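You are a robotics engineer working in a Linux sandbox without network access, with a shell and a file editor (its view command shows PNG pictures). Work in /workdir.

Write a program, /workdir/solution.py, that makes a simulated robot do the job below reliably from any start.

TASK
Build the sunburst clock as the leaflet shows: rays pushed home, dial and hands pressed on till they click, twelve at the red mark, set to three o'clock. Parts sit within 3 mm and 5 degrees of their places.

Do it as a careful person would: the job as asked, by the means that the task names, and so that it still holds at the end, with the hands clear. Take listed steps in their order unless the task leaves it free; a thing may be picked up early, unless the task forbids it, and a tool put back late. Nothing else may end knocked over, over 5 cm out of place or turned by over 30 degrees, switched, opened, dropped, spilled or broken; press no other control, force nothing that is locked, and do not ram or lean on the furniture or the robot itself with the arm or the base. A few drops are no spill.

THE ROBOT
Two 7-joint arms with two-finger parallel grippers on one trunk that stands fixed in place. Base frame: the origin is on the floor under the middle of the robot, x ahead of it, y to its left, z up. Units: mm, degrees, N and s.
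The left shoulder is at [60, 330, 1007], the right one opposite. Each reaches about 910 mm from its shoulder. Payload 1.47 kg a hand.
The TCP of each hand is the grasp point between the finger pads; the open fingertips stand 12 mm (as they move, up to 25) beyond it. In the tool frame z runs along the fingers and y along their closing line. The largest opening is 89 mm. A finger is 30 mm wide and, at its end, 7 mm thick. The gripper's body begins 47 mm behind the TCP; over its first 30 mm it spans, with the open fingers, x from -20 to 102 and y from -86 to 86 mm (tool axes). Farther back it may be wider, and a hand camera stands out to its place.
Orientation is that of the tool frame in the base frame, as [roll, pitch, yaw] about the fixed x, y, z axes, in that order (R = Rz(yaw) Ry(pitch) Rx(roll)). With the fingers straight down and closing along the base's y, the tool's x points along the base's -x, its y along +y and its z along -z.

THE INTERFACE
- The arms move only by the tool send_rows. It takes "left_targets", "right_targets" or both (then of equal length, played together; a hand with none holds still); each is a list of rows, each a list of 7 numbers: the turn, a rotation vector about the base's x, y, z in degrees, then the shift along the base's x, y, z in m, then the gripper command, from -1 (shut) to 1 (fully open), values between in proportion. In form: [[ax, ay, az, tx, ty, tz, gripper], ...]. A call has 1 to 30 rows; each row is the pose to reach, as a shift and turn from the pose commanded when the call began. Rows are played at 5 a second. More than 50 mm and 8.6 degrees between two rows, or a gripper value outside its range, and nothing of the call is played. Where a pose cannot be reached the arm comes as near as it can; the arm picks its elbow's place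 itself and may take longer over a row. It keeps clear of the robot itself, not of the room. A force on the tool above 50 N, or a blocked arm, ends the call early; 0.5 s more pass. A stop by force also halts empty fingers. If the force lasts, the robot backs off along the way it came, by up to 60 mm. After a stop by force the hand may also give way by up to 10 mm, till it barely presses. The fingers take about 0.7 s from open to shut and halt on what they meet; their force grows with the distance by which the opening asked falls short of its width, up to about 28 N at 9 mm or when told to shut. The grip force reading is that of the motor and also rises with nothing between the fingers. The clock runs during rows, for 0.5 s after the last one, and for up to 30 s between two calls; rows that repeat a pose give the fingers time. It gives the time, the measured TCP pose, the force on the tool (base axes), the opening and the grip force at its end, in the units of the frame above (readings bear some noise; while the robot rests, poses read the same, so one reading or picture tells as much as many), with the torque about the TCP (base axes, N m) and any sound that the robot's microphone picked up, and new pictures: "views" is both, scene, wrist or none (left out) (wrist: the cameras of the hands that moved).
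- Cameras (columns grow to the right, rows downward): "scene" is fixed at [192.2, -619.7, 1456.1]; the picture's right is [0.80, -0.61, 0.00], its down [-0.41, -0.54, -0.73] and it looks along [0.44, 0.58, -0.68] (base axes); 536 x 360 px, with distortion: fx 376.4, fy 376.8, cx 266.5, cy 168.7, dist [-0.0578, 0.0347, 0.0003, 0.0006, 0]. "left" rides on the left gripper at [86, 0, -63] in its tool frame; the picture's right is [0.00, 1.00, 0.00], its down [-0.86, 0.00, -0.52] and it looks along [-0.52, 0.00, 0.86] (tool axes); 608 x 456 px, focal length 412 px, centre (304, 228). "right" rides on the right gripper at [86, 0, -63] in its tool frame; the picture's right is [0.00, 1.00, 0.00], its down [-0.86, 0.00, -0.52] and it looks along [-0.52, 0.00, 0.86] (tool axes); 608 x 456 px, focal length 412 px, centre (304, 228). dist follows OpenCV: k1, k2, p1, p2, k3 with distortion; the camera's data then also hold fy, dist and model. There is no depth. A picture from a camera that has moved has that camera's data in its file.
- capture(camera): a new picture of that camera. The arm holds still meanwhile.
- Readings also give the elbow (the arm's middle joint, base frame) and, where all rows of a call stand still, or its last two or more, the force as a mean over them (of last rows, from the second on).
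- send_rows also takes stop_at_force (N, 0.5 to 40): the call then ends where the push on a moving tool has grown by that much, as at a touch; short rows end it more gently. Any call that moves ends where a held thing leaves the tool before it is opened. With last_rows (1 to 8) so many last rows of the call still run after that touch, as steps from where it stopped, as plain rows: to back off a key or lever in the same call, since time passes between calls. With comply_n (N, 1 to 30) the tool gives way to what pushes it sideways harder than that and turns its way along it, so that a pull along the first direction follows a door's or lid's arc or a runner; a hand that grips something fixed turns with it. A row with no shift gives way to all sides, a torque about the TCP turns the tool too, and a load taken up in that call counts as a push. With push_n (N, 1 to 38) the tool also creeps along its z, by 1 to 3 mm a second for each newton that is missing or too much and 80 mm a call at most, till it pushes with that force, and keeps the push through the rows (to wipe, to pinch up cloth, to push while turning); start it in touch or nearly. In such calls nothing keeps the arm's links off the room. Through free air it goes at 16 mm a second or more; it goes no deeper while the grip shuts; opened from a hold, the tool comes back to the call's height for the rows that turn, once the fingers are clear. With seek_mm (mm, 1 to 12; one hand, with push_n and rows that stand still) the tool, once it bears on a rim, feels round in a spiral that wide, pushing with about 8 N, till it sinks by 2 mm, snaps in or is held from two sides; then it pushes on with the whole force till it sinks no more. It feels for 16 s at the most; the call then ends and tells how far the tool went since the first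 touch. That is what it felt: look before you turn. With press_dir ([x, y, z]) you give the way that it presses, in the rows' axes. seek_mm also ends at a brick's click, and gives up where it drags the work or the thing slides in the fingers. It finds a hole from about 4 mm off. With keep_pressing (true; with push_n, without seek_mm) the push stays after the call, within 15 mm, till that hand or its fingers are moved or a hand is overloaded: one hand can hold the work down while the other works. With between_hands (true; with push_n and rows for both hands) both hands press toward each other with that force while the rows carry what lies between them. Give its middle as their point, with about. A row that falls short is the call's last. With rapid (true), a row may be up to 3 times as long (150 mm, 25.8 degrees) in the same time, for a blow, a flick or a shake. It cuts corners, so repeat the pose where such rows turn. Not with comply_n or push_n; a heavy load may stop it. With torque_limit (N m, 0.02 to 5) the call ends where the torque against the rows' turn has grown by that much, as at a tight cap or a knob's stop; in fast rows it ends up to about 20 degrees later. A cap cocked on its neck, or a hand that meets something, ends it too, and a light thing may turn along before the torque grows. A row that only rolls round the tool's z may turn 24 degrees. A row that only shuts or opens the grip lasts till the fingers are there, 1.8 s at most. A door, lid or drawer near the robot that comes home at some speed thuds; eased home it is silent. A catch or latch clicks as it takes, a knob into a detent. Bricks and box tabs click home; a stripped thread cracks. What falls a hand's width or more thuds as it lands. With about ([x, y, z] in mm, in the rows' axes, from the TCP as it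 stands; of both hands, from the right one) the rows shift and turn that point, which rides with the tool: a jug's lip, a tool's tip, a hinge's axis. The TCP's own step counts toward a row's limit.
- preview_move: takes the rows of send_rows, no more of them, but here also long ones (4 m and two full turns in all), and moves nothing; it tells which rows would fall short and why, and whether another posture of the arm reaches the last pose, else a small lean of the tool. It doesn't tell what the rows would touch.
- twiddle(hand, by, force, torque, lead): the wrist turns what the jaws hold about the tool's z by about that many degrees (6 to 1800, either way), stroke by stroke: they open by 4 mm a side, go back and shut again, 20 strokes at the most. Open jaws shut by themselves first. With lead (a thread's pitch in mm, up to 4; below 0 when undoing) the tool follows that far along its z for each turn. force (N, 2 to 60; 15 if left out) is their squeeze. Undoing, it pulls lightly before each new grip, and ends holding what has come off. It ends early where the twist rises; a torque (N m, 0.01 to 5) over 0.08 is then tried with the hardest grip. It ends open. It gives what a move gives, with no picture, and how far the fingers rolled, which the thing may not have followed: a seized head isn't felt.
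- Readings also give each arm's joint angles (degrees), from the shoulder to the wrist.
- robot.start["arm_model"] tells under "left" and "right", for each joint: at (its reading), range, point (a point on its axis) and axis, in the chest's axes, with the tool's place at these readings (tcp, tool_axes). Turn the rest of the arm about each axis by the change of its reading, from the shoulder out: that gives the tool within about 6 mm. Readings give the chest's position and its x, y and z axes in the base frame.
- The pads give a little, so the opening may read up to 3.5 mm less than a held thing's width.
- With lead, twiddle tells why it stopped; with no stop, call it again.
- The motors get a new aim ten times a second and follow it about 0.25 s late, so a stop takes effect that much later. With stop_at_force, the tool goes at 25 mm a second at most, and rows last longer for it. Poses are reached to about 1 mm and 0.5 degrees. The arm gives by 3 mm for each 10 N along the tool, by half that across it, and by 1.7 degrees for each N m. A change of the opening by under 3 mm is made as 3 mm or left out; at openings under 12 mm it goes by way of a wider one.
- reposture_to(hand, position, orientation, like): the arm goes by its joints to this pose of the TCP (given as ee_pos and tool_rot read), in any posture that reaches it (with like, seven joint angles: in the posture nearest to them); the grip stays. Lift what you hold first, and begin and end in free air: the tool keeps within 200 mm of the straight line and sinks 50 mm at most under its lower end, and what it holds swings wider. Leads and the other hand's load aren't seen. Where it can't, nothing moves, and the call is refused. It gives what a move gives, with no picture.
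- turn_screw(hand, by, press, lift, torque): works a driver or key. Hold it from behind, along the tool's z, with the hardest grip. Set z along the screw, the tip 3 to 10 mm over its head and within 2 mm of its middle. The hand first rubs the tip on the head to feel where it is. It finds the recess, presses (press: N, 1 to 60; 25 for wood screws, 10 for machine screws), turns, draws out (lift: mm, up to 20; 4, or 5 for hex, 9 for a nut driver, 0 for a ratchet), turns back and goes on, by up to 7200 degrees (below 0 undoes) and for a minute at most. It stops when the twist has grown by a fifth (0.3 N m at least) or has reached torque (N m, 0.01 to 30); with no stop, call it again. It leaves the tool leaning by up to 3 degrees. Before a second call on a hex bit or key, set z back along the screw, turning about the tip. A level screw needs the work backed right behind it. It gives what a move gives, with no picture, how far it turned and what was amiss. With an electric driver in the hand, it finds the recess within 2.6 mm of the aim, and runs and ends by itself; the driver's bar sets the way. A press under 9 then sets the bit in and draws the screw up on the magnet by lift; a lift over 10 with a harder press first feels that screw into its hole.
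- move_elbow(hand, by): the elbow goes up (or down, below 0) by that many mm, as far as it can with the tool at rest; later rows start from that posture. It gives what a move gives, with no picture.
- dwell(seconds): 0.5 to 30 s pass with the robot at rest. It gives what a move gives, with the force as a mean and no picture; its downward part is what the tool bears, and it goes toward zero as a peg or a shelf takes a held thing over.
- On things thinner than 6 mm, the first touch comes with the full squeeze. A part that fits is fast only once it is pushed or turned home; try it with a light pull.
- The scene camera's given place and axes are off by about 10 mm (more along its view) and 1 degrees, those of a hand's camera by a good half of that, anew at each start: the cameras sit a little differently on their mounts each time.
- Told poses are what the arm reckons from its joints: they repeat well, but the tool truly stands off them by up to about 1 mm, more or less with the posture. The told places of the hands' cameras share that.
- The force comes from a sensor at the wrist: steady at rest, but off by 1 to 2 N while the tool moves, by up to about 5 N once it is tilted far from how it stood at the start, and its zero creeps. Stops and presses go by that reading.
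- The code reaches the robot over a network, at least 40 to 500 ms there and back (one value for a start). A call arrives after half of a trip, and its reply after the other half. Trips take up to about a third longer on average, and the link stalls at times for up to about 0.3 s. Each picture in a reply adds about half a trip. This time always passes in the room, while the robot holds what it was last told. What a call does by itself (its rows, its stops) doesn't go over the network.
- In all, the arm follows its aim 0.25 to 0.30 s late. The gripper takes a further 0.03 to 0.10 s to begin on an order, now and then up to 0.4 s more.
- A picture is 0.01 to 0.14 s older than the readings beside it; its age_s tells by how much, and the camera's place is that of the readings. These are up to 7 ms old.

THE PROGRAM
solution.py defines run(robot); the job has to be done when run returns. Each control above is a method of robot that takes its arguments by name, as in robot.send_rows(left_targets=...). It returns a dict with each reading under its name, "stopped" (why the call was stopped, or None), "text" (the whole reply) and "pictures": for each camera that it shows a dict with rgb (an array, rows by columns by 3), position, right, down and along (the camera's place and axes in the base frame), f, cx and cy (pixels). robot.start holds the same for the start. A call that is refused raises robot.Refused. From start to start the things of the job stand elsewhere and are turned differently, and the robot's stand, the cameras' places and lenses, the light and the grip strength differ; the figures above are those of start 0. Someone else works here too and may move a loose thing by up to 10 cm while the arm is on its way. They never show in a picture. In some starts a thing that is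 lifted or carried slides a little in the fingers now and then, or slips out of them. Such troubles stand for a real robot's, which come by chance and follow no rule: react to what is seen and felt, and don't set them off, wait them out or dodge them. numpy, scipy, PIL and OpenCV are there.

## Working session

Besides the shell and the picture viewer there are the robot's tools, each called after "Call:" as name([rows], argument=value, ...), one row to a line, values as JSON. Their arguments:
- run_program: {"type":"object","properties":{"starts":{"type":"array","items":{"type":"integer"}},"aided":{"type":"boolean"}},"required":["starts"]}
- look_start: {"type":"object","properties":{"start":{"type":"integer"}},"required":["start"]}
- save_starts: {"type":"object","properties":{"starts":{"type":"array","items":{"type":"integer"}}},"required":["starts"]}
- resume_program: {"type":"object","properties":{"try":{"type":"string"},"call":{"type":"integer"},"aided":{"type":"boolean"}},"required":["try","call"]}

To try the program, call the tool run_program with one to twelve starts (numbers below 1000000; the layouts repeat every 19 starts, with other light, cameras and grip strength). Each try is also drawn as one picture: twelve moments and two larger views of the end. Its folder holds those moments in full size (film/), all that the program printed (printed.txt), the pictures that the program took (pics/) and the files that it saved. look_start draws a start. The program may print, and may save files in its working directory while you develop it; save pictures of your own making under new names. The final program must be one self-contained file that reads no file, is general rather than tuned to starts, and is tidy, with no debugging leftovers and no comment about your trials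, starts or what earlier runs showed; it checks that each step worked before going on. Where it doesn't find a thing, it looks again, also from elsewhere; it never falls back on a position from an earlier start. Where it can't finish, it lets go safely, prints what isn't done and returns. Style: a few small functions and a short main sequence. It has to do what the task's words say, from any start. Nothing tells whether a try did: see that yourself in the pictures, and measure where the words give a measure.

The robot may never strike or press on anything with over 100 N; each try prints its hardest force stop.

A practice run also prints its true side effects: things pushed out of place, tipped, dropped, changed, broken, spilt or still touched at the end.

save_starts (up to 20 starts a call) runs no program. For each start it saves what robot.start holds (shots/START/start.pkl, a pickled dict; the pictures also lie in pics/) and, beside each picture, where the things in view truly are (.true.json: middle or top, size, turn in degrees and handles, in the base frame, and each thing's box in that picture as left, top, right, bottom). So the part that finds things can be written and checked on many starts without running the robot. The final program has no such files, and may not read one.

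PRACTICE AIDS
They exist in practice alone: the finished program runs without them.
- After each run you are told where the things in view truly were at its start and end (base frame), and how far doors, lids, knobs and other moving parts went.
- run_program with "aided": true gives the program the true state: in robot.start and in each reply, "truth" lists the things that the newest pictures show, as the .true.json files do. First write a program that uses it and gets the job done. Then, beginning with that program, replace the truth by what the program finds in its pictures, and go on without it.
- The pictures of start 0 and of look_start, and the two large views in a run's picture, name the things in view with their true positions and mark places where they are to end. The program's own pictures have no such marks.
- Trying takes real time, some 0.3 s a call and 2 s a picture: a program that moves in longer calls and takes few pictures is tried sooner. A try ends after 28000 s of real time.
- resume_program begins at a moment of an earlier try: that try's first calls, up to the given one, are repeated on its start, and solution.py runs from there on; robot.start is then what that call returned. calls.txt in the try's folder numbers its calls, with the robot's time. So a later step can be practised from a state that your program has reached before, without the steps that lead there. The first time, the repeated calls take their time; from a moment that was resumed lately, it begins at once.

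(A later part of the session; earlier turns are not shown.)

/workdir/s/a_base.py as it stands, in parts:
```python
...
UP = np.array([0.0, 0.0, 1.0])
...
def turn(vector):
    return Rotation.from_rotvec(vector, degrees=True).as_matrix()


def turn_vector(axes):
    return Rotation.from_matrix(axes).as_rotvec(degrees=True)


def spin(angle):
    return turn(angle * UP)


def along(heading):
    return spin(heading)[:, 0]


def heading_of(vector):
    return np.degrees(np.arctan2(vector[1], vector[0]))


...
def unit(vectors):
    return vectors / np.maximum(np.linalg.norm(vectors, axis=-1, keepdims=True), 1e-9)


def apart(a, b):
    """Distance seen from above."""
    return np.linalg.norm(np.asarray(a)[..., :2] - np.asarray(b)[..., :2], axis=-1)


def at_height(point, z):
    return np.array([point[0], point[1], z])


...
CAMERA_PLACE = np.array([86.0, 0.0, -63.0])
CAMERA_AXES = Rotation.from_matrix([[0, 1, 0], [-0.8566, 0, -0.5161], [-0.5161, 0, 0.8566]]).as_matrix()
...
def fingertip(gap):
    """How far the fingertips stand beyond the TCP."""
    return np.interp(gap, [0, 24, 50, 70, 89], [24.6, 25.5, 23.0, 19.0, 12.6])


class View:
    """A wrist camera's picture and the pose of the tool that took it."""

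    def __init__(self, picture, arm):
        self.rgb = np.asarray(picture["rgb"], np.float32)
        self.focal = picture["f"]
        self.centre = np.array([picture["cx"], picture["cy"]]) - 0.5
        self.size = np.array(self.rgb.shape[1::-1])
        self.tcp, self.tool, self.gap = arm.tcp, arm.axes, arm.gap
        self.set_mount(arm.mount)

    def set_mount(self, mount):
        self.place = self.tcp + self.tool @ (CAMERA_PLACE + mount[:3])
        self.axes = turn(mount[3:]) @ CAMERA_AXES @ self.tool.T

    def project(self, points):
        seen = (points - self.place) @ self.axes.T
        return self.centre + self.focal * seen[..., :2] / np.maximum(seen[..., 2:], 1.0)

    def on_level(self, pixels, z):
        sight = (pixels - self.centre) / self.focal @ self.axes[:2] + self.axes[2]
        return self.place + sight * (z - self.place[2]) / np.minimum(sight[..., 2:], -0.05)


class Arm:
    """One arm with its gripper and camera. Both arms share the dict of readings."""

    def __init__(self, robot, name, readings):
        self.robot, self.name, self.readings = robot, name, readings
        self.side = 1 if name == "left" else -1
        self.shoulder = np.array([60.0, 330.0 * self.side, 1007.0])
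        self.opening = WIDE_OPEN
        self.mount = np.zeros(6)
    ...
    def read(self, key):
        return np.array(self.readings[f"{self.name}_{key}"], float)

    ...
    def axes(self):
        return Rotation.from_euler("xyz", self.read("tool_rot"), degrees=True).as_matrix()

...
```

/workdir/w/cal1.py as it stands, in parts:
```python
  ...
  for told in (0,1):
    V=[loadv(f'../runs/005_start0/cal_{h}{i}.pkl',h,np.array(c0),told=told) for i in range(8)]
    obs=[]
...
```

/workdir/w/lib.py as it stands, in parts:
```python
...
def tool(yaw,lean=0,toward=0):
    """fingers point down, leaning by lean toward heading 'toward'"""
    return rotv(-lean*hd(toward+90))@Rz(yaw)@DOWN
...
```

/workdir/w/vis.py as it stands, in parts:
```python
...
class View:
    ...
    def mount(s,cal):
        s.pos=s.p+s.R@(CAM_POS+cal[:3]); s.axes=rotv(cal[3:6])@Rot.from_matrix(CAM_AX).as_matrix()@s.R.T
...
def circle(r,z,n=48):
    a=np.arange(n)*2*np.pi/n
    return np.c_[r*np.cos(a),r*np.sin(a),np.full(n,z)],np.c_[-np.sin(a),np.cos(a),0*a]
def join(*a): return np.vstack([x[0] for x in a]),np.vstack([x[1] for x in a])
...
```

View /workdir/w/a.png

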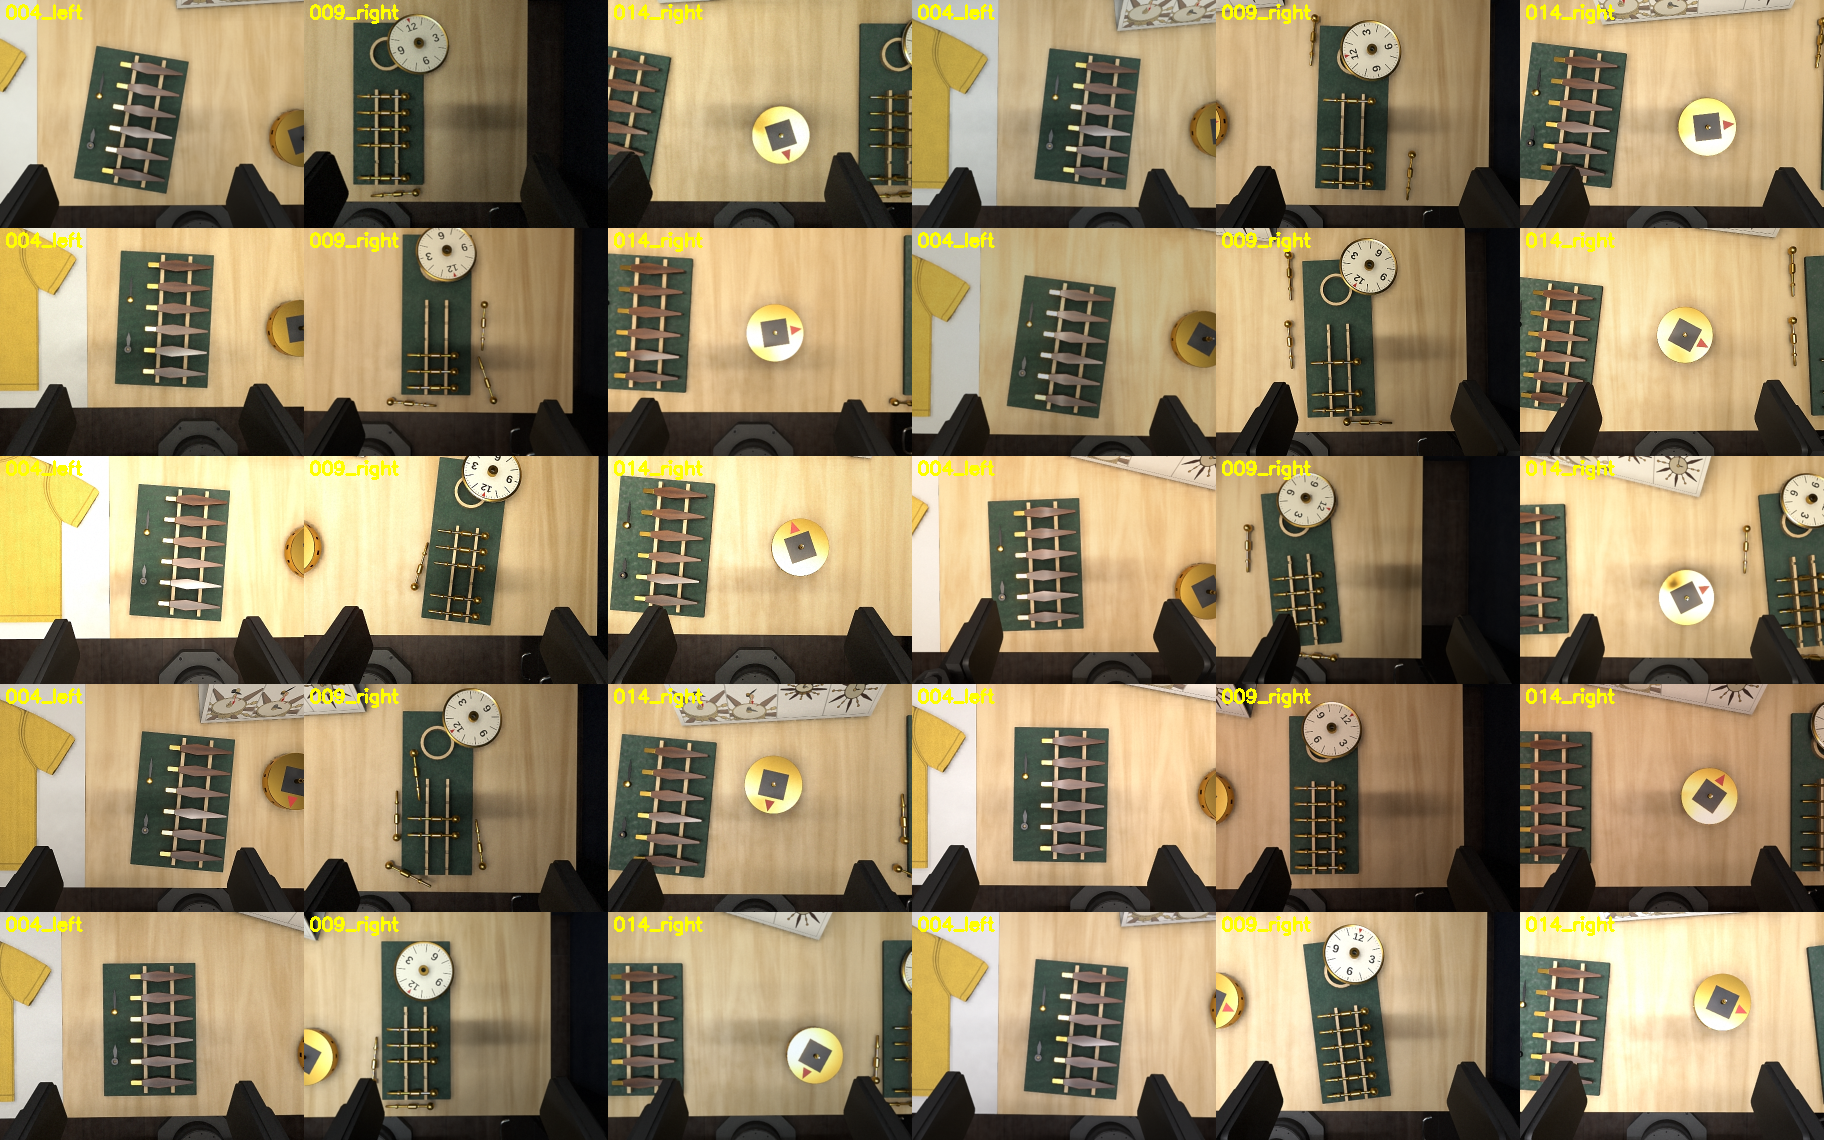

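```bash
cd /workdir; python3 - <<'E'
s=open('s/a_base.py').read()
a=s.index('class View:'); b=s.index('class Arm:')
s=s[:a]+s[b:]
open('s/a_base.py','w').write(s)
E
cat > s/b_shapes.py <<'E'

# ---------------------------------------------------------------- the parts


class Pose:
    def __init__(self, place, axes):
        self.place, self.axes = np.array(place, float), axes
        self.score = 0.0

    @property
    def heading(self):
        return heading_of(self.axes[:, 0])

    def __call__(self, points):
        return self.place + np.asarray(points, float) @ self.axes.T

    def nudged(self, change):
        """Shifted by change[:3] and turned by change[3:], in its own axes."""
        return Pose(self(change[:3]), self.axes @ turn(change[3:]))


def turned(profile, axis):
    """Surface points of a convex body of revolution, from (position, radius) pairs."""
    angles = np.arange(32) * np.pi / 16
    points = np.array([(s, r * np.cos(a), r * np.sin(a)) for s, r in profile for a in angles])
    return np.roll(points, axis, 1)


def slab(sections, bevel=0.0, z=0.0):
    """Corners of a convex bar, from (x, half width, half thickness) sections."""
    return np.array([(x, a * (w - i), z + b * (t - j)) for x, w, t in sections
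                     for a in (1, -1) for b in (1, -1) for i, j in ((0, bevel), (bevel, 0))], float)


def strokes(starts, ends, count, z=0.0, tick=0):
    """Rows of (point, direction, is it a thin dark line) along straight lines."""
    return np.array([(*(a + (b - a) * t), z, *unit(b - a), 0, tick)
                     for a, b in zip(np.array(starts, float), np.array(ends, float))
                     for t in np.linspace(0.12, 0.88, count)])


def polygon(corners, count):
    return strokes(corners, np.roll(corners, 1, 0), count)


def ring(radius, z, count):
    return np.array([(*(radius * along(a) + z * UP), *along(a + 90), 0) for a in np.arange(count) * 360 / count])


def ticks(headings, inner, outer, count):
    ways = np.array([along(a)[:2] for a in headings])
    return strokes(ways * inner, ways * outer, count, tick=1)


class Kind:
    """A sort of part: convex pieces seen by their outline, and lines seen on its top.

    Its origin is where it is gripped, its x axis points to its tip or its red mark.
    """

    def __init__(self, name, height, width, pieces=(), lines=(), red=None, **more):
        self.name, self.height, self.width, self.pieces, self.red = name, height, width, pieces, red
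        self.lines = np.vstack([np.zeros((0, 7)), *lines])
        self.__dict__.update(more)


BALL = [(41 - 9 * np.cos(a), 9 * np.sin(a)) for a in np.linspace(0, np.pi, 15)]
DOME = [(0, 7.0), (6, 7.0), (7.5, 6.3), (9, 4.4), (10, 1.5)]

DRUM = Kind("drum", 24, 9.9, red=43, lines=[
    polygon([(28, 28), (-28, 28), (-28, -28), (28, -28)], 14), polygon([(59, 0), (34, 11), (34, -11)], 7),
    ring(61.5, -0.5, 48)])
DIAL = Kind("dial", 16, 21.5, red=56, lines=[
    ticks([30, 60, 120, 150, 210, 240, 300, 330], 42, 59, 6), ticks([90, 180, 270], 52, 59, 3),
    polygon([(48.5, 0), (59.5, 4), (59.5, -4)], 3), ring(61.5, 1.0, 48)])
WALNUT = Kind("walnut ray", 18, 24.0, pieces=[
    slab([(-36, 6.5, 4.5), (0, 12, 4.5), (76, 2, 4.5)], 0.7), slab([(-60, 3.8, 1.8), (-58, 5, 3), (-36, 5, 3)], 0.4)])
ROD = Kind("brass rod", 14, 12.4, pieces=[turned(profile, 0) for profile in (
    [(-64, 1.5), (-62, 3), (-40, 3)], [(-40, 5), (-35.5, 5), (-32.5, 2.5)], [(-32.5, 2.5), (33, 2.5)],
    [(-12.5, 2.5), (-9, 6.2), (9, 6.2), (12.5, 2.5)], BALL)])
HOUR = Kind("hour hand", 8, 15.6, pieces=[
    turned([(0, 7.8), (8, 7.8)], 2), slab([(6, 2.3, 0.6), (23.5, 4.5, 0.6), (39, 0.2, 0.6)], z=4)])
MINUTE = Kind("minute hand", 8, 14.0, pieces=[
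    turned(DOME, 2), slab([(6, 2, 0.6), (33, 3.2, 0.6), (56, 0.2, 0.6)], z=4)])
E
cat > s/c_vision.py <<'E'

# ---------------------------------------------------------------- seeing


def hull_of(pixels):
    return cv2.convexHull(pixels.astype(np.float32), returnPoints=False)[:, 0]


def depth_in(corners, pixels):
    """How far pixels lie inside a convex outline."""
    sides = unit(np.roll(corners, -1, 0) - corners)
    normals = np.stack([-sides[:, 1], sides[:, 0]])
    return (pixels @ normals - (corners * normals.T).sum(1)).min(1)


def sample(image, pixels):
    pixels = pixels.astype(np.float32)
    return cv2.remap(image, pixels[..., 0], pixels[..., 1], cv2.INTER_LINEAR)


class View:
    """A wrist camera's picture and the pose of the tool that took it."""

    def __init__(self, picture, arm):
        self.rgb = np.asarray(picture["rgb"], np.float32)
        self.focal = picture["f"]
        self.centre = np.array([picture["cx"], picture["cy"]]) - 0.5
        self.tool = Pose(arm.tcp, arm.axes)
        self.set_mount(arm.mount)
        self.clear = self.mask_fingers(arm.gap)
        tone = np.log(self.rgb + 16)
        gx, gy = (ndimage.gaussian_filter(tone, (1, 1, 0), order) for order in ((0, 1, 0), (1, 0, 0)))
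        square = ndimage.gaussian_filter(((gx + 1j * gy) ** 2).sum(2), 0.7)
        self.edginess = np.sqrt(abs(square))
        self.grain = (square / (abs(square) + 0.04 ** 2) * self.clear).astype(np.complex64)

    def set_mount(self, mount):
        self.place = self.tool(CAMERA_PLACE + mount[:3])
        self.axes = turn(mount[3:]) @ CAMERA_AXES @ self.tool.axes.T

    def mask_fingers(self, gap):
        clear = np.ones(self.rgb.shape[:2], np.uint8)
        for side in (1, -1):
            corners = [(x, side * (gap / 2 + y), fingertip(gap) - back) for x in (15, -15)
                       for back, thick in ((0, 7), (20, 14), (60, 24)) for y in (0, thick)]
            pixels = self.project(self.tool(corners))
            cv2.fillConvexPoly(clear, pixels[hull_of(pixels)].astype(np.int32), 0)
        return cv2.erode(clear, np.ones((5, 5)), borderValue=0).astype(np.float32)

    def project(self, points):
        seen = (points - self.place) @ self.axes.T
        return self.centre + self.focal * seen[..., :2] / np.maximum(seen[..., 2:], 1.0)

    def on_level(self, pixels, z):
        sight = (pixels - self.centre) / self.focal @ self.axes[:2] + self.axes[2]
        return self.place + sight * (z - self.place[2]) / np.minimum(sight[..., 2:], -0.05)

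    def outline(self, kind, pose):
        """Rows of (point, direction, is it a tick) that should show, in the part's axes."""
        hulls = [piece[hull_of(self.project(pose(piece)))] for piece in kind.pieces]
        flat = [self.project(pose(hull)) for hull in hulls]
        rows = [kind.lines]
        for hull, corners in zip(hulls, flat):
            way = np.r_[0, np.cumsum(np.linalg.norm(np.roll(corners, -1, 0) - corners, axis=1))]
            step = max(2.0, self.focal * 2 / np.linalg.norm(pose.place - self.place))
            stops = np.arange(step / 2, way[-1], step)
            i = np.searchsorted(way, stops) - 1
            sides = (np.roll(hull, -1, 0) - hull)[i]
            points = hull[i] + sides * ((stops - way[i]) / (way[i + 1] - way[i]))[:, None]
            pixels, free = self.project(pose(points)), np.ones(len(points), bool)
            for other in flat:
                if other is not corners:
                    free &= depth_in(other, pixels) < -1
            rows.append(np.c_[points, unit(sides), 0 * stops][free])
        return np.vstack(rows)

    def trace(self, rows, pose):
        """Pixels and normals of an outline."""
        pixels = self.project(pose(rows[:, :3]))
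        ahead = unit(self.project(pose(rows[:, :3] + 0.1 * rows[:, 3:6])) - pixels)
        return pixels, np.stack([-ahead[:, 1], ahead[:, 0]], 1)

    def edges(self, rows, pose, reach):
        """The outline's points that have an edge within reach, with that edge's pixels and normals."""
        pixels, normals = self.trace(rows, pose)
        across = np.arange(-reach - 3, reach + 3.1, 0.5)
        line = pixels[:, None] + across[:, None] * normals[:, None]
        profile = sum(sample(self.rgb, line + k * normals[:, None, ::-1] * [1, -1]) for k in (-1.5, -0.5, 0.5, 1.5)) / 4
        slope = np.linalg.norm(ndimage.gaussian_filter1d(profile, 1.6, 1, 1), axis=2) * 2
        dip = ndimage.gaussian_filter1d(profile.mean(2), 3.0, 1, 2) * 12
        strength = np.where(rows[:, 6:] > 0, dip, slope)
        best = np.argmax((strength * (1 - 0.4 * (across / (reach + 1)) ** 2))[:, 6:-6], 1) + 6
        before, peak, after = (strength[np.arange(len(best)), best + k] for k in (-1, 0, 1))
        offset = across[best] + 0.25 * np.clip((before - after) / np.minimum(before - 2 * peak + after, -1e-6), -2, 2)
        found = pixels + offset[:, None] * normals
        good = (peak > 0.03 * (profile.mean((1, 2)) + 16)) & (sample(self.clear, found[None])[0] > 0.9)
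        return rows[good, :3], found[good], normals[good]

    def agreement(self, kind, pose):
        """Near 1 where the picture's edges run along the whole outline, near 0 by chance."""
        pixels, normals = self.trace(self.outline(kind, pose), pose)
        votes = sample(self.grain.view(np.float32).reshape(*self.clear.shape, 2), pixels[None])[0] @ [1, 1j]
        shown = max(sample(self.clear, pixels[None]).sum(), 0.6 * len(pixels), 1)
        return (votes * (normals @ [1, -1j]) ** 2).real.sum() / shown

    def red_heading(self, kind, place):
        """Where the red mark lies round a drum or dial, and how red it is."""
        headings = np.arange(0, 360, 2.0)
        points = place + kind.red * np.array([along(a) for a in headings])
        red, green, blue = sample(self.rgb, self.project(points)[None])[0].T
        redness = ndimage.gaussian_filter1d((red - 2 * green + blue) / (red + green + blue + 40), 1.5, mode="wrap")
        return headings[np.argmax(redness)], redness.max() - np.median(redness)


def misses(view, seen, pose):
    points, pixels, normals = seen
    return ((view.project(pose(points)) - pixels) * normals).sum(1)


def refine(views, kind, guess, doubt, start=None, reaches=(4, 3, 2, 2)):
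    """Draws a pose onto the pictures' edges. Doubt: how far its shift and turn may be off."""
    change = np.zeros(6) if start is None else np.array(start, float)
    stiffness = 1 / np.square(doubt, dtype=float)
    for reach in reaches:
        pose = guess.nudged(change)
        seen = [view.edges(view.outline(kind, pose), pose, reach) for view in views]

        def errors(trial):
            moved = guess.nudged(trial)
            return np.concatenate([misses(view, s, moved) for view, s in zip(views, seen)])

        slopes = np.array([(errors(change + d) - errors(change)) * 100 for d in np.eye(6) / 100]).T
        for _ in range(4):
            error = errors(change)
            weight = 1 / (1 + (error * 4 / reach) ** 2) / reach ** 2
            change -= np.linalg.solve(slopes.T @ (slopes * weight[:, None]) + np.diag(stiffness),
                                      slopes.T @ (weight * error) + stiffness * change)
    pose = guess.nudged(change)
    pose.score = min(view.agreement(kind, pose) for view in views)
    return pose


def locate(views, kind, guess, doubt, tries=3):
    """Finds a part near a guess, first by sliding its outline over the last picture."""
    view = views[-1]
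    scale = view.focal / np.linalg.norm(guess.place - view.place)
    span = int(2 * max(doubt[:2]) * scale) + 2
    shifts = np.stack(np.meshgrid(*[np.arange(-span, span + 1, 2)] * 2), -1).reshape(-1, 2)
    soft = np.pad(ndimage.gaussian_filter(view.grain, 1.0), 1)
    rows = view.outline(kind, guess)[::1 if kind.red else 2]
    options = []
    for yaw in 3.0 * np.arange(-(2 * doubt[5] // 3), 2 * doubt[5] // 3 + 1):
        for pitch in (0, -1.5 * doubt[4], 1.5 * doubt[4]) if doubt[4] > 6 else (0,):
            pixels, normals = view.trace(rows, guess.nudged(np.array([0, 0, 0, 0, pitch, yaw])))
            at = np.clip(np.rint(pixels + shifts[:, None] + 1).astype(int), 0, np.array(soft.shape[::-1]) - 1)
            votes = (soft[at[..., 1], at[..., 0]] @ (normals @ [1, -1j]) ** 2).real
            place = view.on_level(view.project(guess.place) + shifts[np.argmax(votes)], guess.place[2])
            options.append((votes.max(), np.r_[(place - guess.place) @ guess.axes, 0, pitch, yaw]))
    options.sort(key=lambda option: -option[0])
    return max((refine(views, kind, guess, doubt, start) for _, start in options[:tries]), key=lambda pose: pose.score)


def candidates(view, kind, z, count):
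    """Likely poses of a part anywhere in a picture taken from straight above."""
    soft = ndimage.gaussian_filter(view.grain, 1.0)[::2, ::2]
    size = [fft.next_fast_len(n + 40) for n in soft.shape]
    spectrum = fft.fft2(soft, size)
    middle = view.on_level(view.centre, z)
    rows = view.outline(kind, Pose(middle, np.eye(3)))
    headings = np.arange(0, 90 if kind.red else 360, 5.0)
    votes = []
    for heading in headings:
        pixels, normals = view.trace(rows, Pose(middle, spin(heading)))
        at = np.rint((pixels - view.centre) / 2).astype(int)
        stencil = np.zeros(size, np.complex64)
        np.add.at(stencil, (at[:, 1], at[:, 0]), (normals @ [1, 1j]) ** 2)
        votes.append(fft.ifft2(spectrum * fft.fft2(stencil).conj()).real[:soft.shape[0], :soft.shape[1]] / len(rows))
    best, which = np.max(votes, 0), np.argmax(votes, 0)
    peaks = np.argwhere((best == ndimage.maximum_filter(best, 7)) & (best > 0.15))
    peaks = sorted(peaks, key=lambda peak: -best[tuple(peak)])[:count]
    return [Pose(view.on_level(2.0 * peak[::-1], z), spin(headings[which[tuple(peak)]])) for peak in peaks]
E
cat > s/dev.py <<'E'
import pickle,glob,time,sys,types
src=''.join(open(f).read() for f in sorted(glob.glob('/workdir/s/[a-z]_*.py')))
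exec(compile(src,'all.py','exec'))
np.set_printoptions(precision=1,suppress=True,linewidth=170)
def mk(d,mount=np.zeros(6)):
    v=View({'rgb':d['rgb'],'f':d['focal'],'cx':d['centre'][0]+.5,'cy':d['centre'][1]+.5},types.SimpleNamespace(tcp=d['tcp'],axes=d['tool'],gap=d['gap'],mount=mount)); v.truth=d['truth']; return v
RUNS=sorted(glob.glob('/workdir/runs/01[78]*/views.pkl'))
def load(f): return pickle.load(open(f,'rb'))
def tpose(t):
    n=t['name']; c=np.array(t['centre']); y=t['yaw']
    if n=='clock drum': return DRUM,Pose(at_height(c,754),spin(y+90))
    if n=='clock dial': return DIAL,Pose(c-[0,0,3],spin(y+90))
    if n=='walnut ray': return WALNUT,Pose(c-8*along(y),spin(y))
    if n=='brass rod': return ROD,Pose(c+6*along(y),spin(y)@turn([0,-t['tilt'],0]))
    if n=='short hour hand': return HOUR,Pose(c-15.7*along(y)-[0,0,4],spin(y))
    if n=='long minute hand': return MINUTE,Pose(c-24.5*along(y+90)-[0,0,5],spin(y+90))
    return None,None
def truths(v,kind): return [p for k,p in map(tpose,v.truth) if k is kind]
def draw(v,items,sc=2,crop=None,gamma=.7,mask=False):
    im=(v.rgb/255)**gamma*255
    if mask: im=im*(1-.0)+(1-v.clear[...,None])*[60,0,60]
    im=cv2.resize(im.clip(0,255)[:,:,::-1].astype(np.uint8),None,fx=sc,fy=sc,interpolation=cv2.INTER_CUBIC); U=[]
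    for kind,pose in items:
        uv=(v.trace(v.outline(kind,pose),pose)[0]+.5)*sc-.5; U.append(uv)
        for q in uv: cv2.circle(im,tuple(int(round(a*16)) for a in q),12,(255,255,0),-1,cv2.LINE_AA,4)
    if crop:
        c=(np.vstack(U).min(0)+np.vstack(U).max(0))/2; im=cv2.getRectSubPix(im,crop,tuple(map(float,c)))
    return im
def sheet(ims,cols,out='/workdir/w/a.png'):
    ims=list(ims)
    while len(ims)%cols: ims.append(np.zeros_like(ims[0]))
    cv2.imwrite(out,np.vstack([np.hstack(ims[i:i+cols]) for i in range(0,len(ims),cols)]))
E
cat > s/t1.py <<'E'
from dev import *
out={}
for f in RUNS:
    D=load(f)
    for h in ('left','right'):
        V=[mk(D[f'cal_{h}{i}']) for i in range(5)]; T=truths(V[-1],DRUM)[0]
        V=[v for v in V if apart(truths(v,DRUM)[0].place,T.place)<2]
        t0=time.time(); P=[locate([v],DRUM,T,[8,8,12,1,1,3]) for v in V]
        for name,kind in (('all',DRUM),('marks',Kind('d',24,9,lines=[DRUM.lines[:-48]]))):
            seen=[v.edges(kind.lines,p,2) for v,p in zip(V,P)]
            def res(y):
                p=T.nudged(np.r_[y[6:9],0,0,y[9]])
                for v in V: v.set_mount(y[:6])
                return np.concatenate([misses(v,s,p) for v,s in zip(V,seen)])
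            o=least_squares(res,np.zeros(10),loss='soft_l1',f_scale=.5)
            p=T.nudged(np.r_[o.x[6:9],0,0,o.x[9]])
            print(f[-12:-10],h,name,len(V),np.round(o.x[:6],2),p.place-T.place,round(o.x[9],1),round(np.median(abs(o.fun)),2),np.array([p.score for p in P])*10,round(time.time()-t0,1))
        out[f,h]=o.x[:6]
pickle.dump(out,open('mounts.pkl','wb'))
E
cd s; python3 t1.py
```

```text
46 left all 5 [ 6.3 -2.1 -3.9  0.8 -1.8  2.3] [ 4.4 -0.3  0.1] 3.4 0.68 [9.6 9.5 9.3 9.2 9.7] 0.3
46 left marks 5 [ 10.2   8.2 -13.2   1.1   0.3  -5.3] [-5.8  0.5  3. ] -7.6 0.7 [9.6 9.5 9.3 9.2 9.7] 0.3
46 right all 4 [ 5.2  6.3 -5.7  0.6 -0.3  0.1] [ 0.3  0.3 -1.2] 0.7 0.28 [9.3 9.7 9.8 9.5] 0.2
46 right marks 4 [  8.1   6.1 -12.2   0.4  -2.3   5.9] [4.7 1.1 0.2] 6.8 0.47 [9.3 9.7 9.8 9.5] 0.3
38 left all 5 [-1.6  4.   2.  -0.3 -0.4  0. ] [0.5 0.7 1.6] 0.4 0.37 [9.7 9.6 9.6 9.6 9.8] 0.3
38 left marks 5 [-6.8  8.6 -3.4 -1.3 -0.7 -3.1] [-1.   2.4 10.6] -2.3 0.56 [9.7 9.6 9.6 9.6 9.8] 0.3
38 right all 5 [-8.  11.2  3.2  0.2 -0.1  0.3] [ 0.   0.2 -0.3] 0.3 0.37 [9.6 9.5 9.8 9.6 9.6] 0.3
38 right marks 5 [-15.6  20.9   6.2   1.1  -0.5  -2. ] [-0.   0.3  1.5] -1.9 1.13 [9.6 9.5 9.8 9.6 9.6] 0.3
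39 left all 5 [ 5.8 -0.2  1.8  0.  -0.7  1.3] [ 1.9  1.2 -2.2] 1.4 0.35 [9.7 9.7 9.5 9.5 9.7] 0.3
39 left marks 5 [13.7 -1.2  1.9  0.6 -1.3  7.3] [1.7 2.  0.8] 6.0 0.7 [9.7 9.7 9.5 9.5 9.7] 0.3
39 right all 5 [-3.  -5.3  6.8 -0.  -0.9  1.5] [0.9 0.7 1. ] 1.2 0.33 [9.8 9.7 9.8 9.7 9.6] 0.3
39 right marks 5 [ -2.6 -10.8  14.6   0.9  -2.1   1.1] [ 1.5  0.6 -1.1] -0.1 0.51 [9.8 9.7 9.8 9.7 9.6] 0.3
41 left all 5 [-1.9 -4.1 -2.8  0.4 -0.4 -0.1] [-0.8  0.3  2.3] -0.1 0.38 [9.7 9.7 9.7 9.7 9.7] 0.3
41 left marks 5 [-4.5 -8.8 -6.2  0.5 -0.6 -1.7] [-1.2  0.4  2.8] -1.4 0.56 [9.7 9.7 9.7 9.7 9.7] 0.3
41 right all 5 [ 1.5  4.  -1.5 -0.6 -0.   0.1] [-0.4  1.2  5.9] -0.5 0.52 [9.7 9.5 9.8 9.6 9.7] 0.3
41 right marks 5 [  1.4   5.5 -11.9  -1.8  -0.8   0.1] [-3.   0.8 15.9] 0.1 0.78 [9.7 9.5 9.8 9.6 9.7] 0.3
42 left all 5 [ 2.7 -2.3 -3.3 -0.5  0.4 -0.1] [-0.9  1.   2.9] -0.4 0.26 [9.6 9.6 9.6 9.5 9.8] 0.3
42 left marks 5 [ 7.8 -6.2 -6.5 -0.3  0.3  1.4] [-0.7  0.5  1.6] 1.5 0.44 [9.6 9.6 9.6 9.5 9.8] 0.3
42 right all 5 [ 0.1 -1.2 -8.6 -0.6  0.8 -0.9] [-1.   1.2  0.1] -0.2 0.32 [9.7 9.7 9.8 9.8 9.7] 0.4
42 right marks 5 [-0.1 -3.  -3.9 -0.1  1.2  2. ] [ 0.1  2.7 -5.6] 3.6 0.33 [9.7 9.7 9.8 9.8 9.7] 0.4
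47 left all 5 [ 3.5 -2.8 -4.7 -0.3 -0.1 -1.3] [ 0.2  0.1 -0.1] -0.3 0.35 [9.7 9.7 9.7 9.6 9.7] 0.3
47 left marks 5 [ 4.4 -3.9 -6.3 -0.5 -0.2 -2.7] [0.1 0.1 0.3] -0.9 0.3 [9.7 9.7 9.7 9.6 9.7] 0.3
47 right all 5 [-6.3 -1.5  0.1  0.2 -0.2 -0.9] [ 1.4 -1.2  1.2] -1.1 0.73 [9.7 9.7 9.7 9.5 9.8] 0.3
47 right marks 5 [-12.   -3.8   1.9   0.4  -0.4  -6.9] [ 1.8 -1.  -1.4] -6.5 1.1 [9.7 9.7 9.7 9.5 9.8] 0.3
48 left all 5 [ -2.7 -10.9 -11.6   0.3  -0.8   1.6] [-0.1  0.5  0.1] 1.8 0.41 [9.7 9.7 9.7 9.7 9.7] 0.4
48 left marks 5 [ -5.5 -26.4 -33.7  -0.3  -2.2  -2.5] [-1.2  2.1  8.1] -4.1 0.73 [9.7 9.7 9.7 9.7 9.7] 0.4
48 right all 5 [ 7.9 -2.1 -8.9  0.1  0.3 -0.1] [ 1.  -0.1 -1. ] -0.3 0.42 [9.6 9.6 9.8 9.6 9.7] 0.3
48 right marks 5 [ 13.6  -3.6 -11.7   0.5   0.4  -1.8] [ 1.5  0.4 -2.7] -1.7 0.31 [9.6 9.6 9.8 9.6 9.7] 0.3
49 left all 5 [0.1 4.3 1.8 0.3 0.3 0.3] [-0.6 -0.2  0.2] 0.0 0.22 [9.8 9.7 9.6 9.6 9.8] 0.3
49 left marks 5 [ 0.6  8.5  3.9  0.5  1.  -0.1] [-0.5 -0.3 -0.6] -0.8 0.25 [9.8 9.7 9.6 9.6 9.8] 0.3
49 right all 5 [-2.3  3.5  8.6 -0.5  0.1  0.1] [-0.3 -0.1  1.6] -0.0 0.19 [9.7 9.6 9.8 9.8 7. ] 0.3
49 right marks 5 [-1.1  6.6 12.8 -0.7 -0.   0.2] [-0.9 -0.4  2.8] -0.5 0.89 [9.7 9.6 9.8 9.8 7. ] 0.3
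50 left all 5 [-1.7 -0.9  2.6  0.8 -0.4  0.9] [ 0.1 -0.9  2.1] 1.0 0.44 [9.7 9.5 9.6 9.3 9.7] 0.3
50 left marks 5 [-2.1 -1.1  5.6  1.5 -0.6  1.8] [ 1.2 -1.   1. ] 1.4 0.54 [9.7 9.5 9.6 9.3 9.7] 0.3
50 right all 3 [ 3.8 -0.4 -5.  -0.1 -0.  -0.6] [-0.9 -0.1  1.8] -0.4 0.14 [9.8 9.8 9.5] 0.2
50 right marks 3 [ 5.5  7.7 -0.5 -0.   2.2 -4.8] [-5.3  2.9 -5.5] -4.9 0.31 [9.8 9.8 9.5] 0.2
52 left all 5 [ 5.   2.5  2.5  0.3 -0.3 -0.2] [ 0.3  0.3 -0.7] 0.1 0.19 [9.8 9.7 9.6 9.5 9.8] 0.4
52 left marks 5 [12.   7.6  6.   1.5  0.2  0.4] [ 0.3  0.1 -0. ] 0.8 1.08 [9.8 9.7 9.6 9.5 9.8] 0.4
52 right all 5 [ 5.6 -3.9 -1.5  0.3 -0.4 -0.6] [-0.3  0.6 -0.6] -0.2 0.22 [9.6 9.5 9.7 9.8 9.6] 0.3
52 right marks 5 [ 9.7 -7.3  2.2  1.  -0.9 -1.5] [ 0.5  0.8 -2.8] -0.8 0.36 [9.6 9.5 9.7 9.8 9.6] 0.3
54 left all 5 [-1.3  6.4  7.2  0.1  0.8 -0.5] [ 1.5 -2.3 -6.3] -1.5 0.32 [9.6 9.4 9.5 9.5 9.6] 0.3
54 left marks 5 [-0.9 15.9 18.5  0.8  2.3  2. ] [  1.9  -4.3 -11. ] 1.5 0.58 [9.6 9.4 9.5 9.5 9.6] 0.3
54 right all 5 [-5.4  2.4 -1.9  0.5  0.3 -0.3] [-0.  -0.3  0.5] -0.9 0.34 [9.6 9.6 9.8 9.7 9.7] 0.3
54 right marks 5 [-9.9  2.9 -1.2  1.   0.5 -7.9] [ 1.1  0.1 -4.6] -7.9 0.76 [9.6 9.6 9.8 9.7 9.7] 0.4
```

```bash
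cd /workdir/s; sed -i "s/            seen=\[v.edges/            [v.set_mount(np.zeros(6)) for v in V]; seen=[v.edges/" t1.py; python3 t1.py | grep marks | cut -c1-90; python3 - <<'E'
from dev import *
import json
f=RUNS[0]; D=load(f); J=[json.load(open(j)) for j in sorted(glob.glob(f[:-9]+'pics/*.json')) if '000_' not in j and 'true' not in j]
print(J[0])
np.set_printoptions(precision=2)
for (n,d),j in list(zip(D.items(),J))[:16]:
    v=mk(d); A=np.array([j['right'],j['down'],j['along']])
    print(n,np.array(j['position'])-v.place,(np.array(j['position'])-v.place)@d['tool'],turn_vector(A@v.axes.T),j.get('age_s'),j['f'])
E
```

```text
46 left marks 5 [ 6.3 -2.3 -1.8  0.9 -1.8  2. ] [ 4.7 -0.3 -1.8] 3.2 0.4 [9.6 9.5 9.3 9.2 
46 right marks 4 [ 5.2  6.2 -5.5  0.6 -0.3  0.1] [ 0.3  0.4 -1.1] 0.8 0.23 [9.3 9.7 9.8 9.
38 left marks 5 [-1.4  3.8  2.5 -0.3 -0.4  0.2] [0.6 0.6 1.3] 0.5 0.31 [9.7 9.6 9.6 9.6 9.
38 right marks 5 [-8.  11.2  3.8  0.2 -0.1  0.8] [ 0.1  0.2 -0.5] 0.7 0.28 [9.6 9.5 9.8 9.
39 left marks 5 [ 5.8 -0.3  2.3  0.1 -0.7  0.4] [ 2.1  1.1 -2.5] 0.4 0.28 [9.7 9.7 9.5 9.5
39 right marks 5 [-3.1 -5.3  7.5  0.  -0.9  1.4] [0.9 0.7 0.8] 1.1 0.23 [9.8 9.7 9.8 9.7 9
41 left marks 5 [-1.9 -4.2 -2.5  0.5 -0.4  0.4] [-0.8  0.3  2.1] 0.4 0.29 [9.7 9.7 9.7 9.7
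41 right marks 5 [ 1.4  4.  -1.9 -0.7 -0.  -0.2] [-0.4  1.1  6.1] -0.7 0.36 [9.7 9.5 9.8 9
42 left marks 5 [ 2.6 -2.4 -3.2 -0.5  0.4 -0.1] [-0.8  0.9  2.6] -0.5 0.2 [9.6 9.6 9.6 9.5
42 right marks 5 [-0.3 -1.3 -8.4 -0.7  0.8 -0.8] [-1.1  1.1  0.2] -0.0 0.17 [9.7 9.7 9.8 9
47 left marks 5 [ 3.3 -2.9 -3.8 -0.3 -0.1 -1.8] [ 0.3  0.  -0.4] -0.7 0.2 [9.7 9.7 9.7 9.6
47 right marks 5 [-6.5 -2.1  0.8  0.2 -0.2 -3.5] [ 1.4 -1.2  0.8] -3.7 0.51 [9.7 9.7 9.7 9
48 left marks 5 [ -2.5 -11.  -11.4   0.3  -0.8   2. ] [ 0.1  0.5 -0. ] 2.1 0.3 [9.7 9.7 9.
48 right marks 5 [ 8.  -2.2 -8.6  0.1  0.3 -0.1] [ 1.  -0.2 -0.9] -0.3 0.33 [9.6 9.6 9.8 9
49 left marks 5 [-0.   4.3  2.7  0.3  0.3  0.5] [-0.5 -0.3 -0.3] 0.3 0.11 [9.8 9.7 9.6 9.6
49 right marks 5 [-2.6  3.4  9.1 -0.5  0.1  0.2] [-0.3 -0.1  1.3] -0.0 0.14 [9.7 9.6 9.8 9
50 left marks 5 [-1.6 -1.   3.6  0.9 -0.4  0.8] [ 0.2 -0.8  1.3] 0.8 0.31 [9.7 9.5 9.6 9.3
50 right marks 3 [ 3.7  0.1 -5.6 -0.   0.1 -1. ] [-1.5  0.2  2.6] -0.9 0.08 [9.8 9.8 9.5] 
52 left marks 5 [ 5.   2.4  2.9  0.4 -0.3 -0.1] [ 0.3  0.3 -0.7] 0.1 0.12 [9.8 9.7 9.6 9.5
52 right marks 5 [ 5.7 -4.  -1.4  0.4 -0.4 -0.6] [-0.3  0.6 -0.6] -0.3 0.19 [9.6 9.5 9.7 9
54 left marks 5 [-1.5  6.4  6.2 -0.1  0.8 -1.1] [ 1.4 -2.1 -5.8] -2.0 0.27 [9.6 9.4 9.5 9.
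54 right marks 5 [-5.7  2.3 -1.5  0.4  0.3 -0.7] [ 0.  -0.3  0.2] -1.2 0.32 [9.6 9.6 9.8 9
{'position': [685.3, 260.4, 1199.9], 'right': [0.0, -1.0, 0.0065], 'down': [-1.0, -0.0, 0.0049], 'along': [-0.0049, -0.0065, -1.0], 'f': 411.5, 'cx': 304.0, 'cy': 228.0, 'age_s': 0.122}
s_left [-0.34 -0.94 -0.02] [-0.31  0.94 -0.15] [ 0.11  0.06 -0.14] 0.122 411.5
s_right [0.97 0.89 0.76] [ 1.23 -0.89 -0.14] [ 0.07 -0.06  0.03] 0.136 411.5
s_right2 [0.67 2.21 0.96] [ 1.07 -2.22 -0.48] [0.09 0.07 0.23] 0.134 411.5
s_mid [1.25 0.05 1.3 ] [ 1.73 -0.05 -0.48] [0.13 0.02 0.08] 0.112 411.5
cal_right0 [1.33 0.74 0.91] [1.77 0.04 0.01] [ 0.1   0.02 -0.02] 0.114 411.5
cal_right1 [1.28 1.07 1.09] [ 1.96 -0.26 -0.28] [0.07 0.05 0.01] 0.111 411.5
cal_right2 [1.4  0.58 0.73] [ 0.23 -1.61 -0.41] [ 0.06 -0.07  0.06] 0.113 411.5
cal_right3 [1.28 0.5  0.38] [-1.33 -0.47 -0.19] [ 0.03 -0.1   0.19] 0.125 411.5
cal_right4 [0.98 0.96 0.52] [ 0.32  1.42 -0.23] [ 0.06  0.06 -0.05] 0.136 411.5
cal_left0 [-1.3  -1.33 -0.35] [-0.57  1.8   0.07] [ 0.03 -0.1  -0.22] 0.138 411.5
cal_left1 [-0.3  -0.66  0.44] [ 0.25  0.72 -0.36] [ 0.02 -0.02  0.01] 0.109 411.5
cal_left2 [-0.08 -0.16  0.  ] [-0.18  0.01 -0.  ] [ 0.05  0.05 -0.  ] 0.117 411.5
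cal_left3 [-0.77 -0.75 -0.21] [ 0.13 -1.07  0.17] [ 0.04  0.1  -0.16] 0.119 411.5
cal_left4 [-0.49 -0.26 -0.47] [0.47 0.39 0.4 ] [ 0.   -0.13 -0.11] 0.113 411.5
hour [-0.61  0.31  0.03] [-0.59 -0.29 -0.17] [0.05 0.05 0.07] 0.139 411.5
minute [-0.91 -0.69  0.11] [-0.83  0.7  -0.37] [-0.1   0.01 -0.01] 0.123 411.5
```

```bash
cd /workdir/s; cat > t2.py <<'E'
from dev import *
import json
for f in RUNS:
    D=load(f); J=[json.load(open(j)) for j in sorted(glob.glob(f[:-9]+'pics/*.json')) if '000_' not in j and 'true' not in j]
    off={'left':[],'right':[]}
    for (n,d),j in zip(D.items(),J):
        A=Rotation.from_matrix(np.array([j['right'],j['down'],j['along']])).as_matrix(); R=A.T@CAMERA_AXES; p=j['position']-R@CAMERA_PLACE
        if n.startswith('cal'): off[n[4:-1]].append(p-d['tcp'])
        d['tool'],d['tcp']=R,p
    for h in ('left','right'):
        V=[mk(D[f'cal_{h}{i}']) for i in range(5)]; T=truths(V[-1],DRUM)[0]
        V=[v for v in V if apart(truths(v,DRUM)[0].place,T.place)<2]
        t0=time.time(); P=[locate([v],DRUM,T,[8,8,12,1,1,3]) for v in V]
        for name,kind in (('marks',Kind('d',24,9,lines=[DRUM.lines[:-48]])),):
            seen=[v.edges(kind.lines,p,2) for v,p in zip(V,P)]
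            def res(y):
                p=T.nudged(np.r_[y[6:9],0,0,y[9]])
                for v in V: v.set_mount(y[:6])
                return np.concatenate([misses(v,s,p) for v,s in zip(V,seen)])
            o=least_squares(res,np.zeros(10),loss='soft_l1',f_scale=.5)
            p=T.nudged(np.r_[o.x[6:9],0,0,o.x[9]])
            print(f[-12:-10],h,name,len(V),np.round(o.x[:6],2),p.place-T.place,round(o.x[9],1),round(np.median(abs(o.fun)),2),np.mean(off[h],0),np.std(off[h],0))
E
python3 t2.py; python3 - <<'E'
import pickle,sys
sys.path.insert(0,'/workdir/s')
from dev import *
np.set_printoptions(precision=2)
for s in range(5):
    S=pickle.load(open(f'/workdir/shots/{s}/start.pkl','rb'))
    for h in ('left','right'):
        j=S['pictures'][h]; R=Rotation.from_euler('xyz',S[h+'_tool_rot'],degrees=True).as_matrix()
        print(s,h,np.array(j['position'])-S[h+'_ee_pos']-R@CAMERA_PLACE,S['chest position'])
E
```

```text
46 left marks 5 [ 5.4  0.3 -7.3  0.4 -1.   0.7] [ 1.4 -0.5  2.1] 1.7 0.26 [-0.7 -0.7 -0.1] [0.4 0.4 0.3]
46 right marks 4 [ 4.8  7.2 -5.3  0.6 -0.1 -0.2] [ 1.1  1.2 -0.7] 0.5 0.11 [1.1 0.8 0.8] [0.1 0.2 0.3]
38 left marks 5 [-1.8  4.9  2.  -0.4 -0.2 -0.5] [0.5 1.1 1.6] -0.2 0.23 [ 0.2  0.3 -0.1] [0.4 0.3 0.3]
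38 right marks 5 [-8.1 10.5  3.8  0.2 -0.2  0.1] [-1.2 -0.9  0.2] 0.0 0.17 [-1.3 -1.2  0.9] [0.  0.3 0.2]
39 left marks 5 [ 5.   0.3  0.9 -0.3 -0.3  1.4] [ 2.6  1.1 -1.3] 1.5 0.24 [ 0.6 -0.3  0. ] [0.5 0.4 0.6]
39 right marks 5 [-4.  -3.5  5.6 -0.4 -0.3  0.7] [-0.9  1.9  2.6] 0.4 0.14 [-1.5  1.1  0.9] [0.2 0.4 0.2]
41 left marks 5 [-2.5 -3.2 -1.3  0.3 -0.1 -0.2] [-0.9 -1.   0.7] -0.2 0.18 [-0.6 -0.9  0.1] [0.3 0.3 0.1]
41 right marks 5 [ 2.3  3.4  4.3 -0.2 -0.1  0.2] [2.1 2.5 1.9] -0.2 0.16 [1.2 0.8 0.9] [0.2 0.5 0.4]
42 left marks 5 [ 3.3 -2.7 -0.9 -0.3  0.3  0.6] [0.2 1.  0.7] 0.2 0.2 [ 0.5  0.2 -0. ] [0.2 0.2 0.4]
42 right marks 5 [ 0.6 -2.5 -6.9 -0.4  0.5 -0.2] [-2.2  1.6 -0. ] 0.6 0.1 [-1.3  0.2  0.7] [0.3 0.1 0.3]
47 left marks 5 [ 3.4 -2.5 -5.2 -0.3 -0.1 -0.8] [-0.6  0.3  1.2] 0.2 0.09 [-0.4  0.1  0.4] [0.3 0.1 0.4]
47 right marks 5 [-7.1 -1.9  1.6  0.  -0.2 -2.5] [ 2.6 -0.8  0.4] -2.9 0.44 [1.1 0.4 0.7] [0.2 0.2 0.1]
48 left marks 5 [ -3.9  -8.5 -13.7   0.5   0.1   0.3] [0.3 1.  1. ] 0.2 0.16 [ 1.   0.2 -0.9] [1.4 1.9 0.7]
48 right marks 5 [  7.4  -2.5 -10.2  -0.1   0.4  -0.6] [-0.5 -1.5  0.7] -0.9 0.18 [-1.1 -1.   0.7] [0.4 0.4 0.4]
49 left marks 5 [-0.9  2.   4.8  0.1 -0.3 -0.1] [ 0.8 -0.6 -2.6] -0.1 0.22 [ 0.6 -0.3  0.1] [0.3 0.6 0.3]
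49 right marks 5 [-2.3  1.9  9.9 -0.4 -0.4  0.9] [-0.8  1.5  1.9] 0.9 0.19 [-0.7  1.3  1. ] [0.2 0.2 0.2]
50 left marks 5 [-4.1  0.8  6.   0.3  0.2 -0.2] [-0.6 -0.9 -2.1] -0.3 0.22 [-0.3 -0.5 -0. ] [0.7 0.2 0.8]
50 right marks 3 [ 4.6 -0.6 -2.5  0.3 -0.1 -0.6] [0.1 1.4 1.2] -0.3 0.19 [0.7 1.1 0.8] [0.2 0.3 0.1]
52 left marks 5 [ 5.1  2.7  0.8  0.3 -0.2  0.4] [0.2 1.9 1.2] 0.7 0.19 [0.4 1.  0.1] [0.2 0.3 0.1]
52 right marks 5 [ 5.2 -5.3 -4.1  0.1 -0.8 -0.2] [-2.6 -0.3  2.5] 0.2 0.21 [-1.6 -0.9  1.2] [0.2 0.3 0.2]
54 left marks 5 [-0.4  5.9  2.9  0.1  0.7 -0.9] [ 1.6 -1.6 -2.1] -1.8 0.19 [ 0.9 -0.3  0.1] [0.4 0.2 0.6]
54 right marks 5 [-5.4  1.9 -1.   0.5  0.1 -0.5] [-0.9  0.9  1. ] -1.0 0.22 [-1.2  1.3  1.1] [0.2 0.3 0.2]
0 left [-0.7  0.4  0.1] [0.1, 0.2, 1006.9]
0 right [ 0.41 -1.64  1.05] [0.1, 0.2, 1006.9]
1 left [-1.21  0.26  0.15] [-0.0, 0.0, 1007.0]
1 right [ 1.61 -0.85  0.85] [-0.0, 0.0, 1007.0]
2 left [-0.1 -0.7 -0.1] [0.1, 0.0, 1007.0]
2 right [-0.5   1.64  0.7 ] [0.1, 0.0, 1007.0]
3 left [-0.7  0.5 -0.1] [-0.1, 0.1, 1006.8]
3 right [ 0.81 -1.4   0.95] [-0.1, 0.1, 1006.8]
4 left [-0.51  0.35  0.15] [-0.1, 0.1, 1007.0]
4 right [ 0.49 -1.    0.75] [-0.1, 0.1, 1007.0]
```

```bash
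cd /workdir/s; python3 - <<'E'
from dev import *
ims=[]
M=load('mounts.pkl')
for f in (RUNS[5],RUNS[6],RUNS[1]):
    D=load(f)
    for n in ('cal_left0','cal_right0'):
        im=(D[n]['rgb'][290:456,:,::-1]/255)**.5*255
        ims.append(cv2.resize(np.hstack([im[:,20:190],im[:,420:590]]).astype(np.uint8),None,fx=2.6,fy=2.6,interpolation=cv2.INTER_CUBIC))
sheet(ims,2)
E
```

```text
(no output)
```

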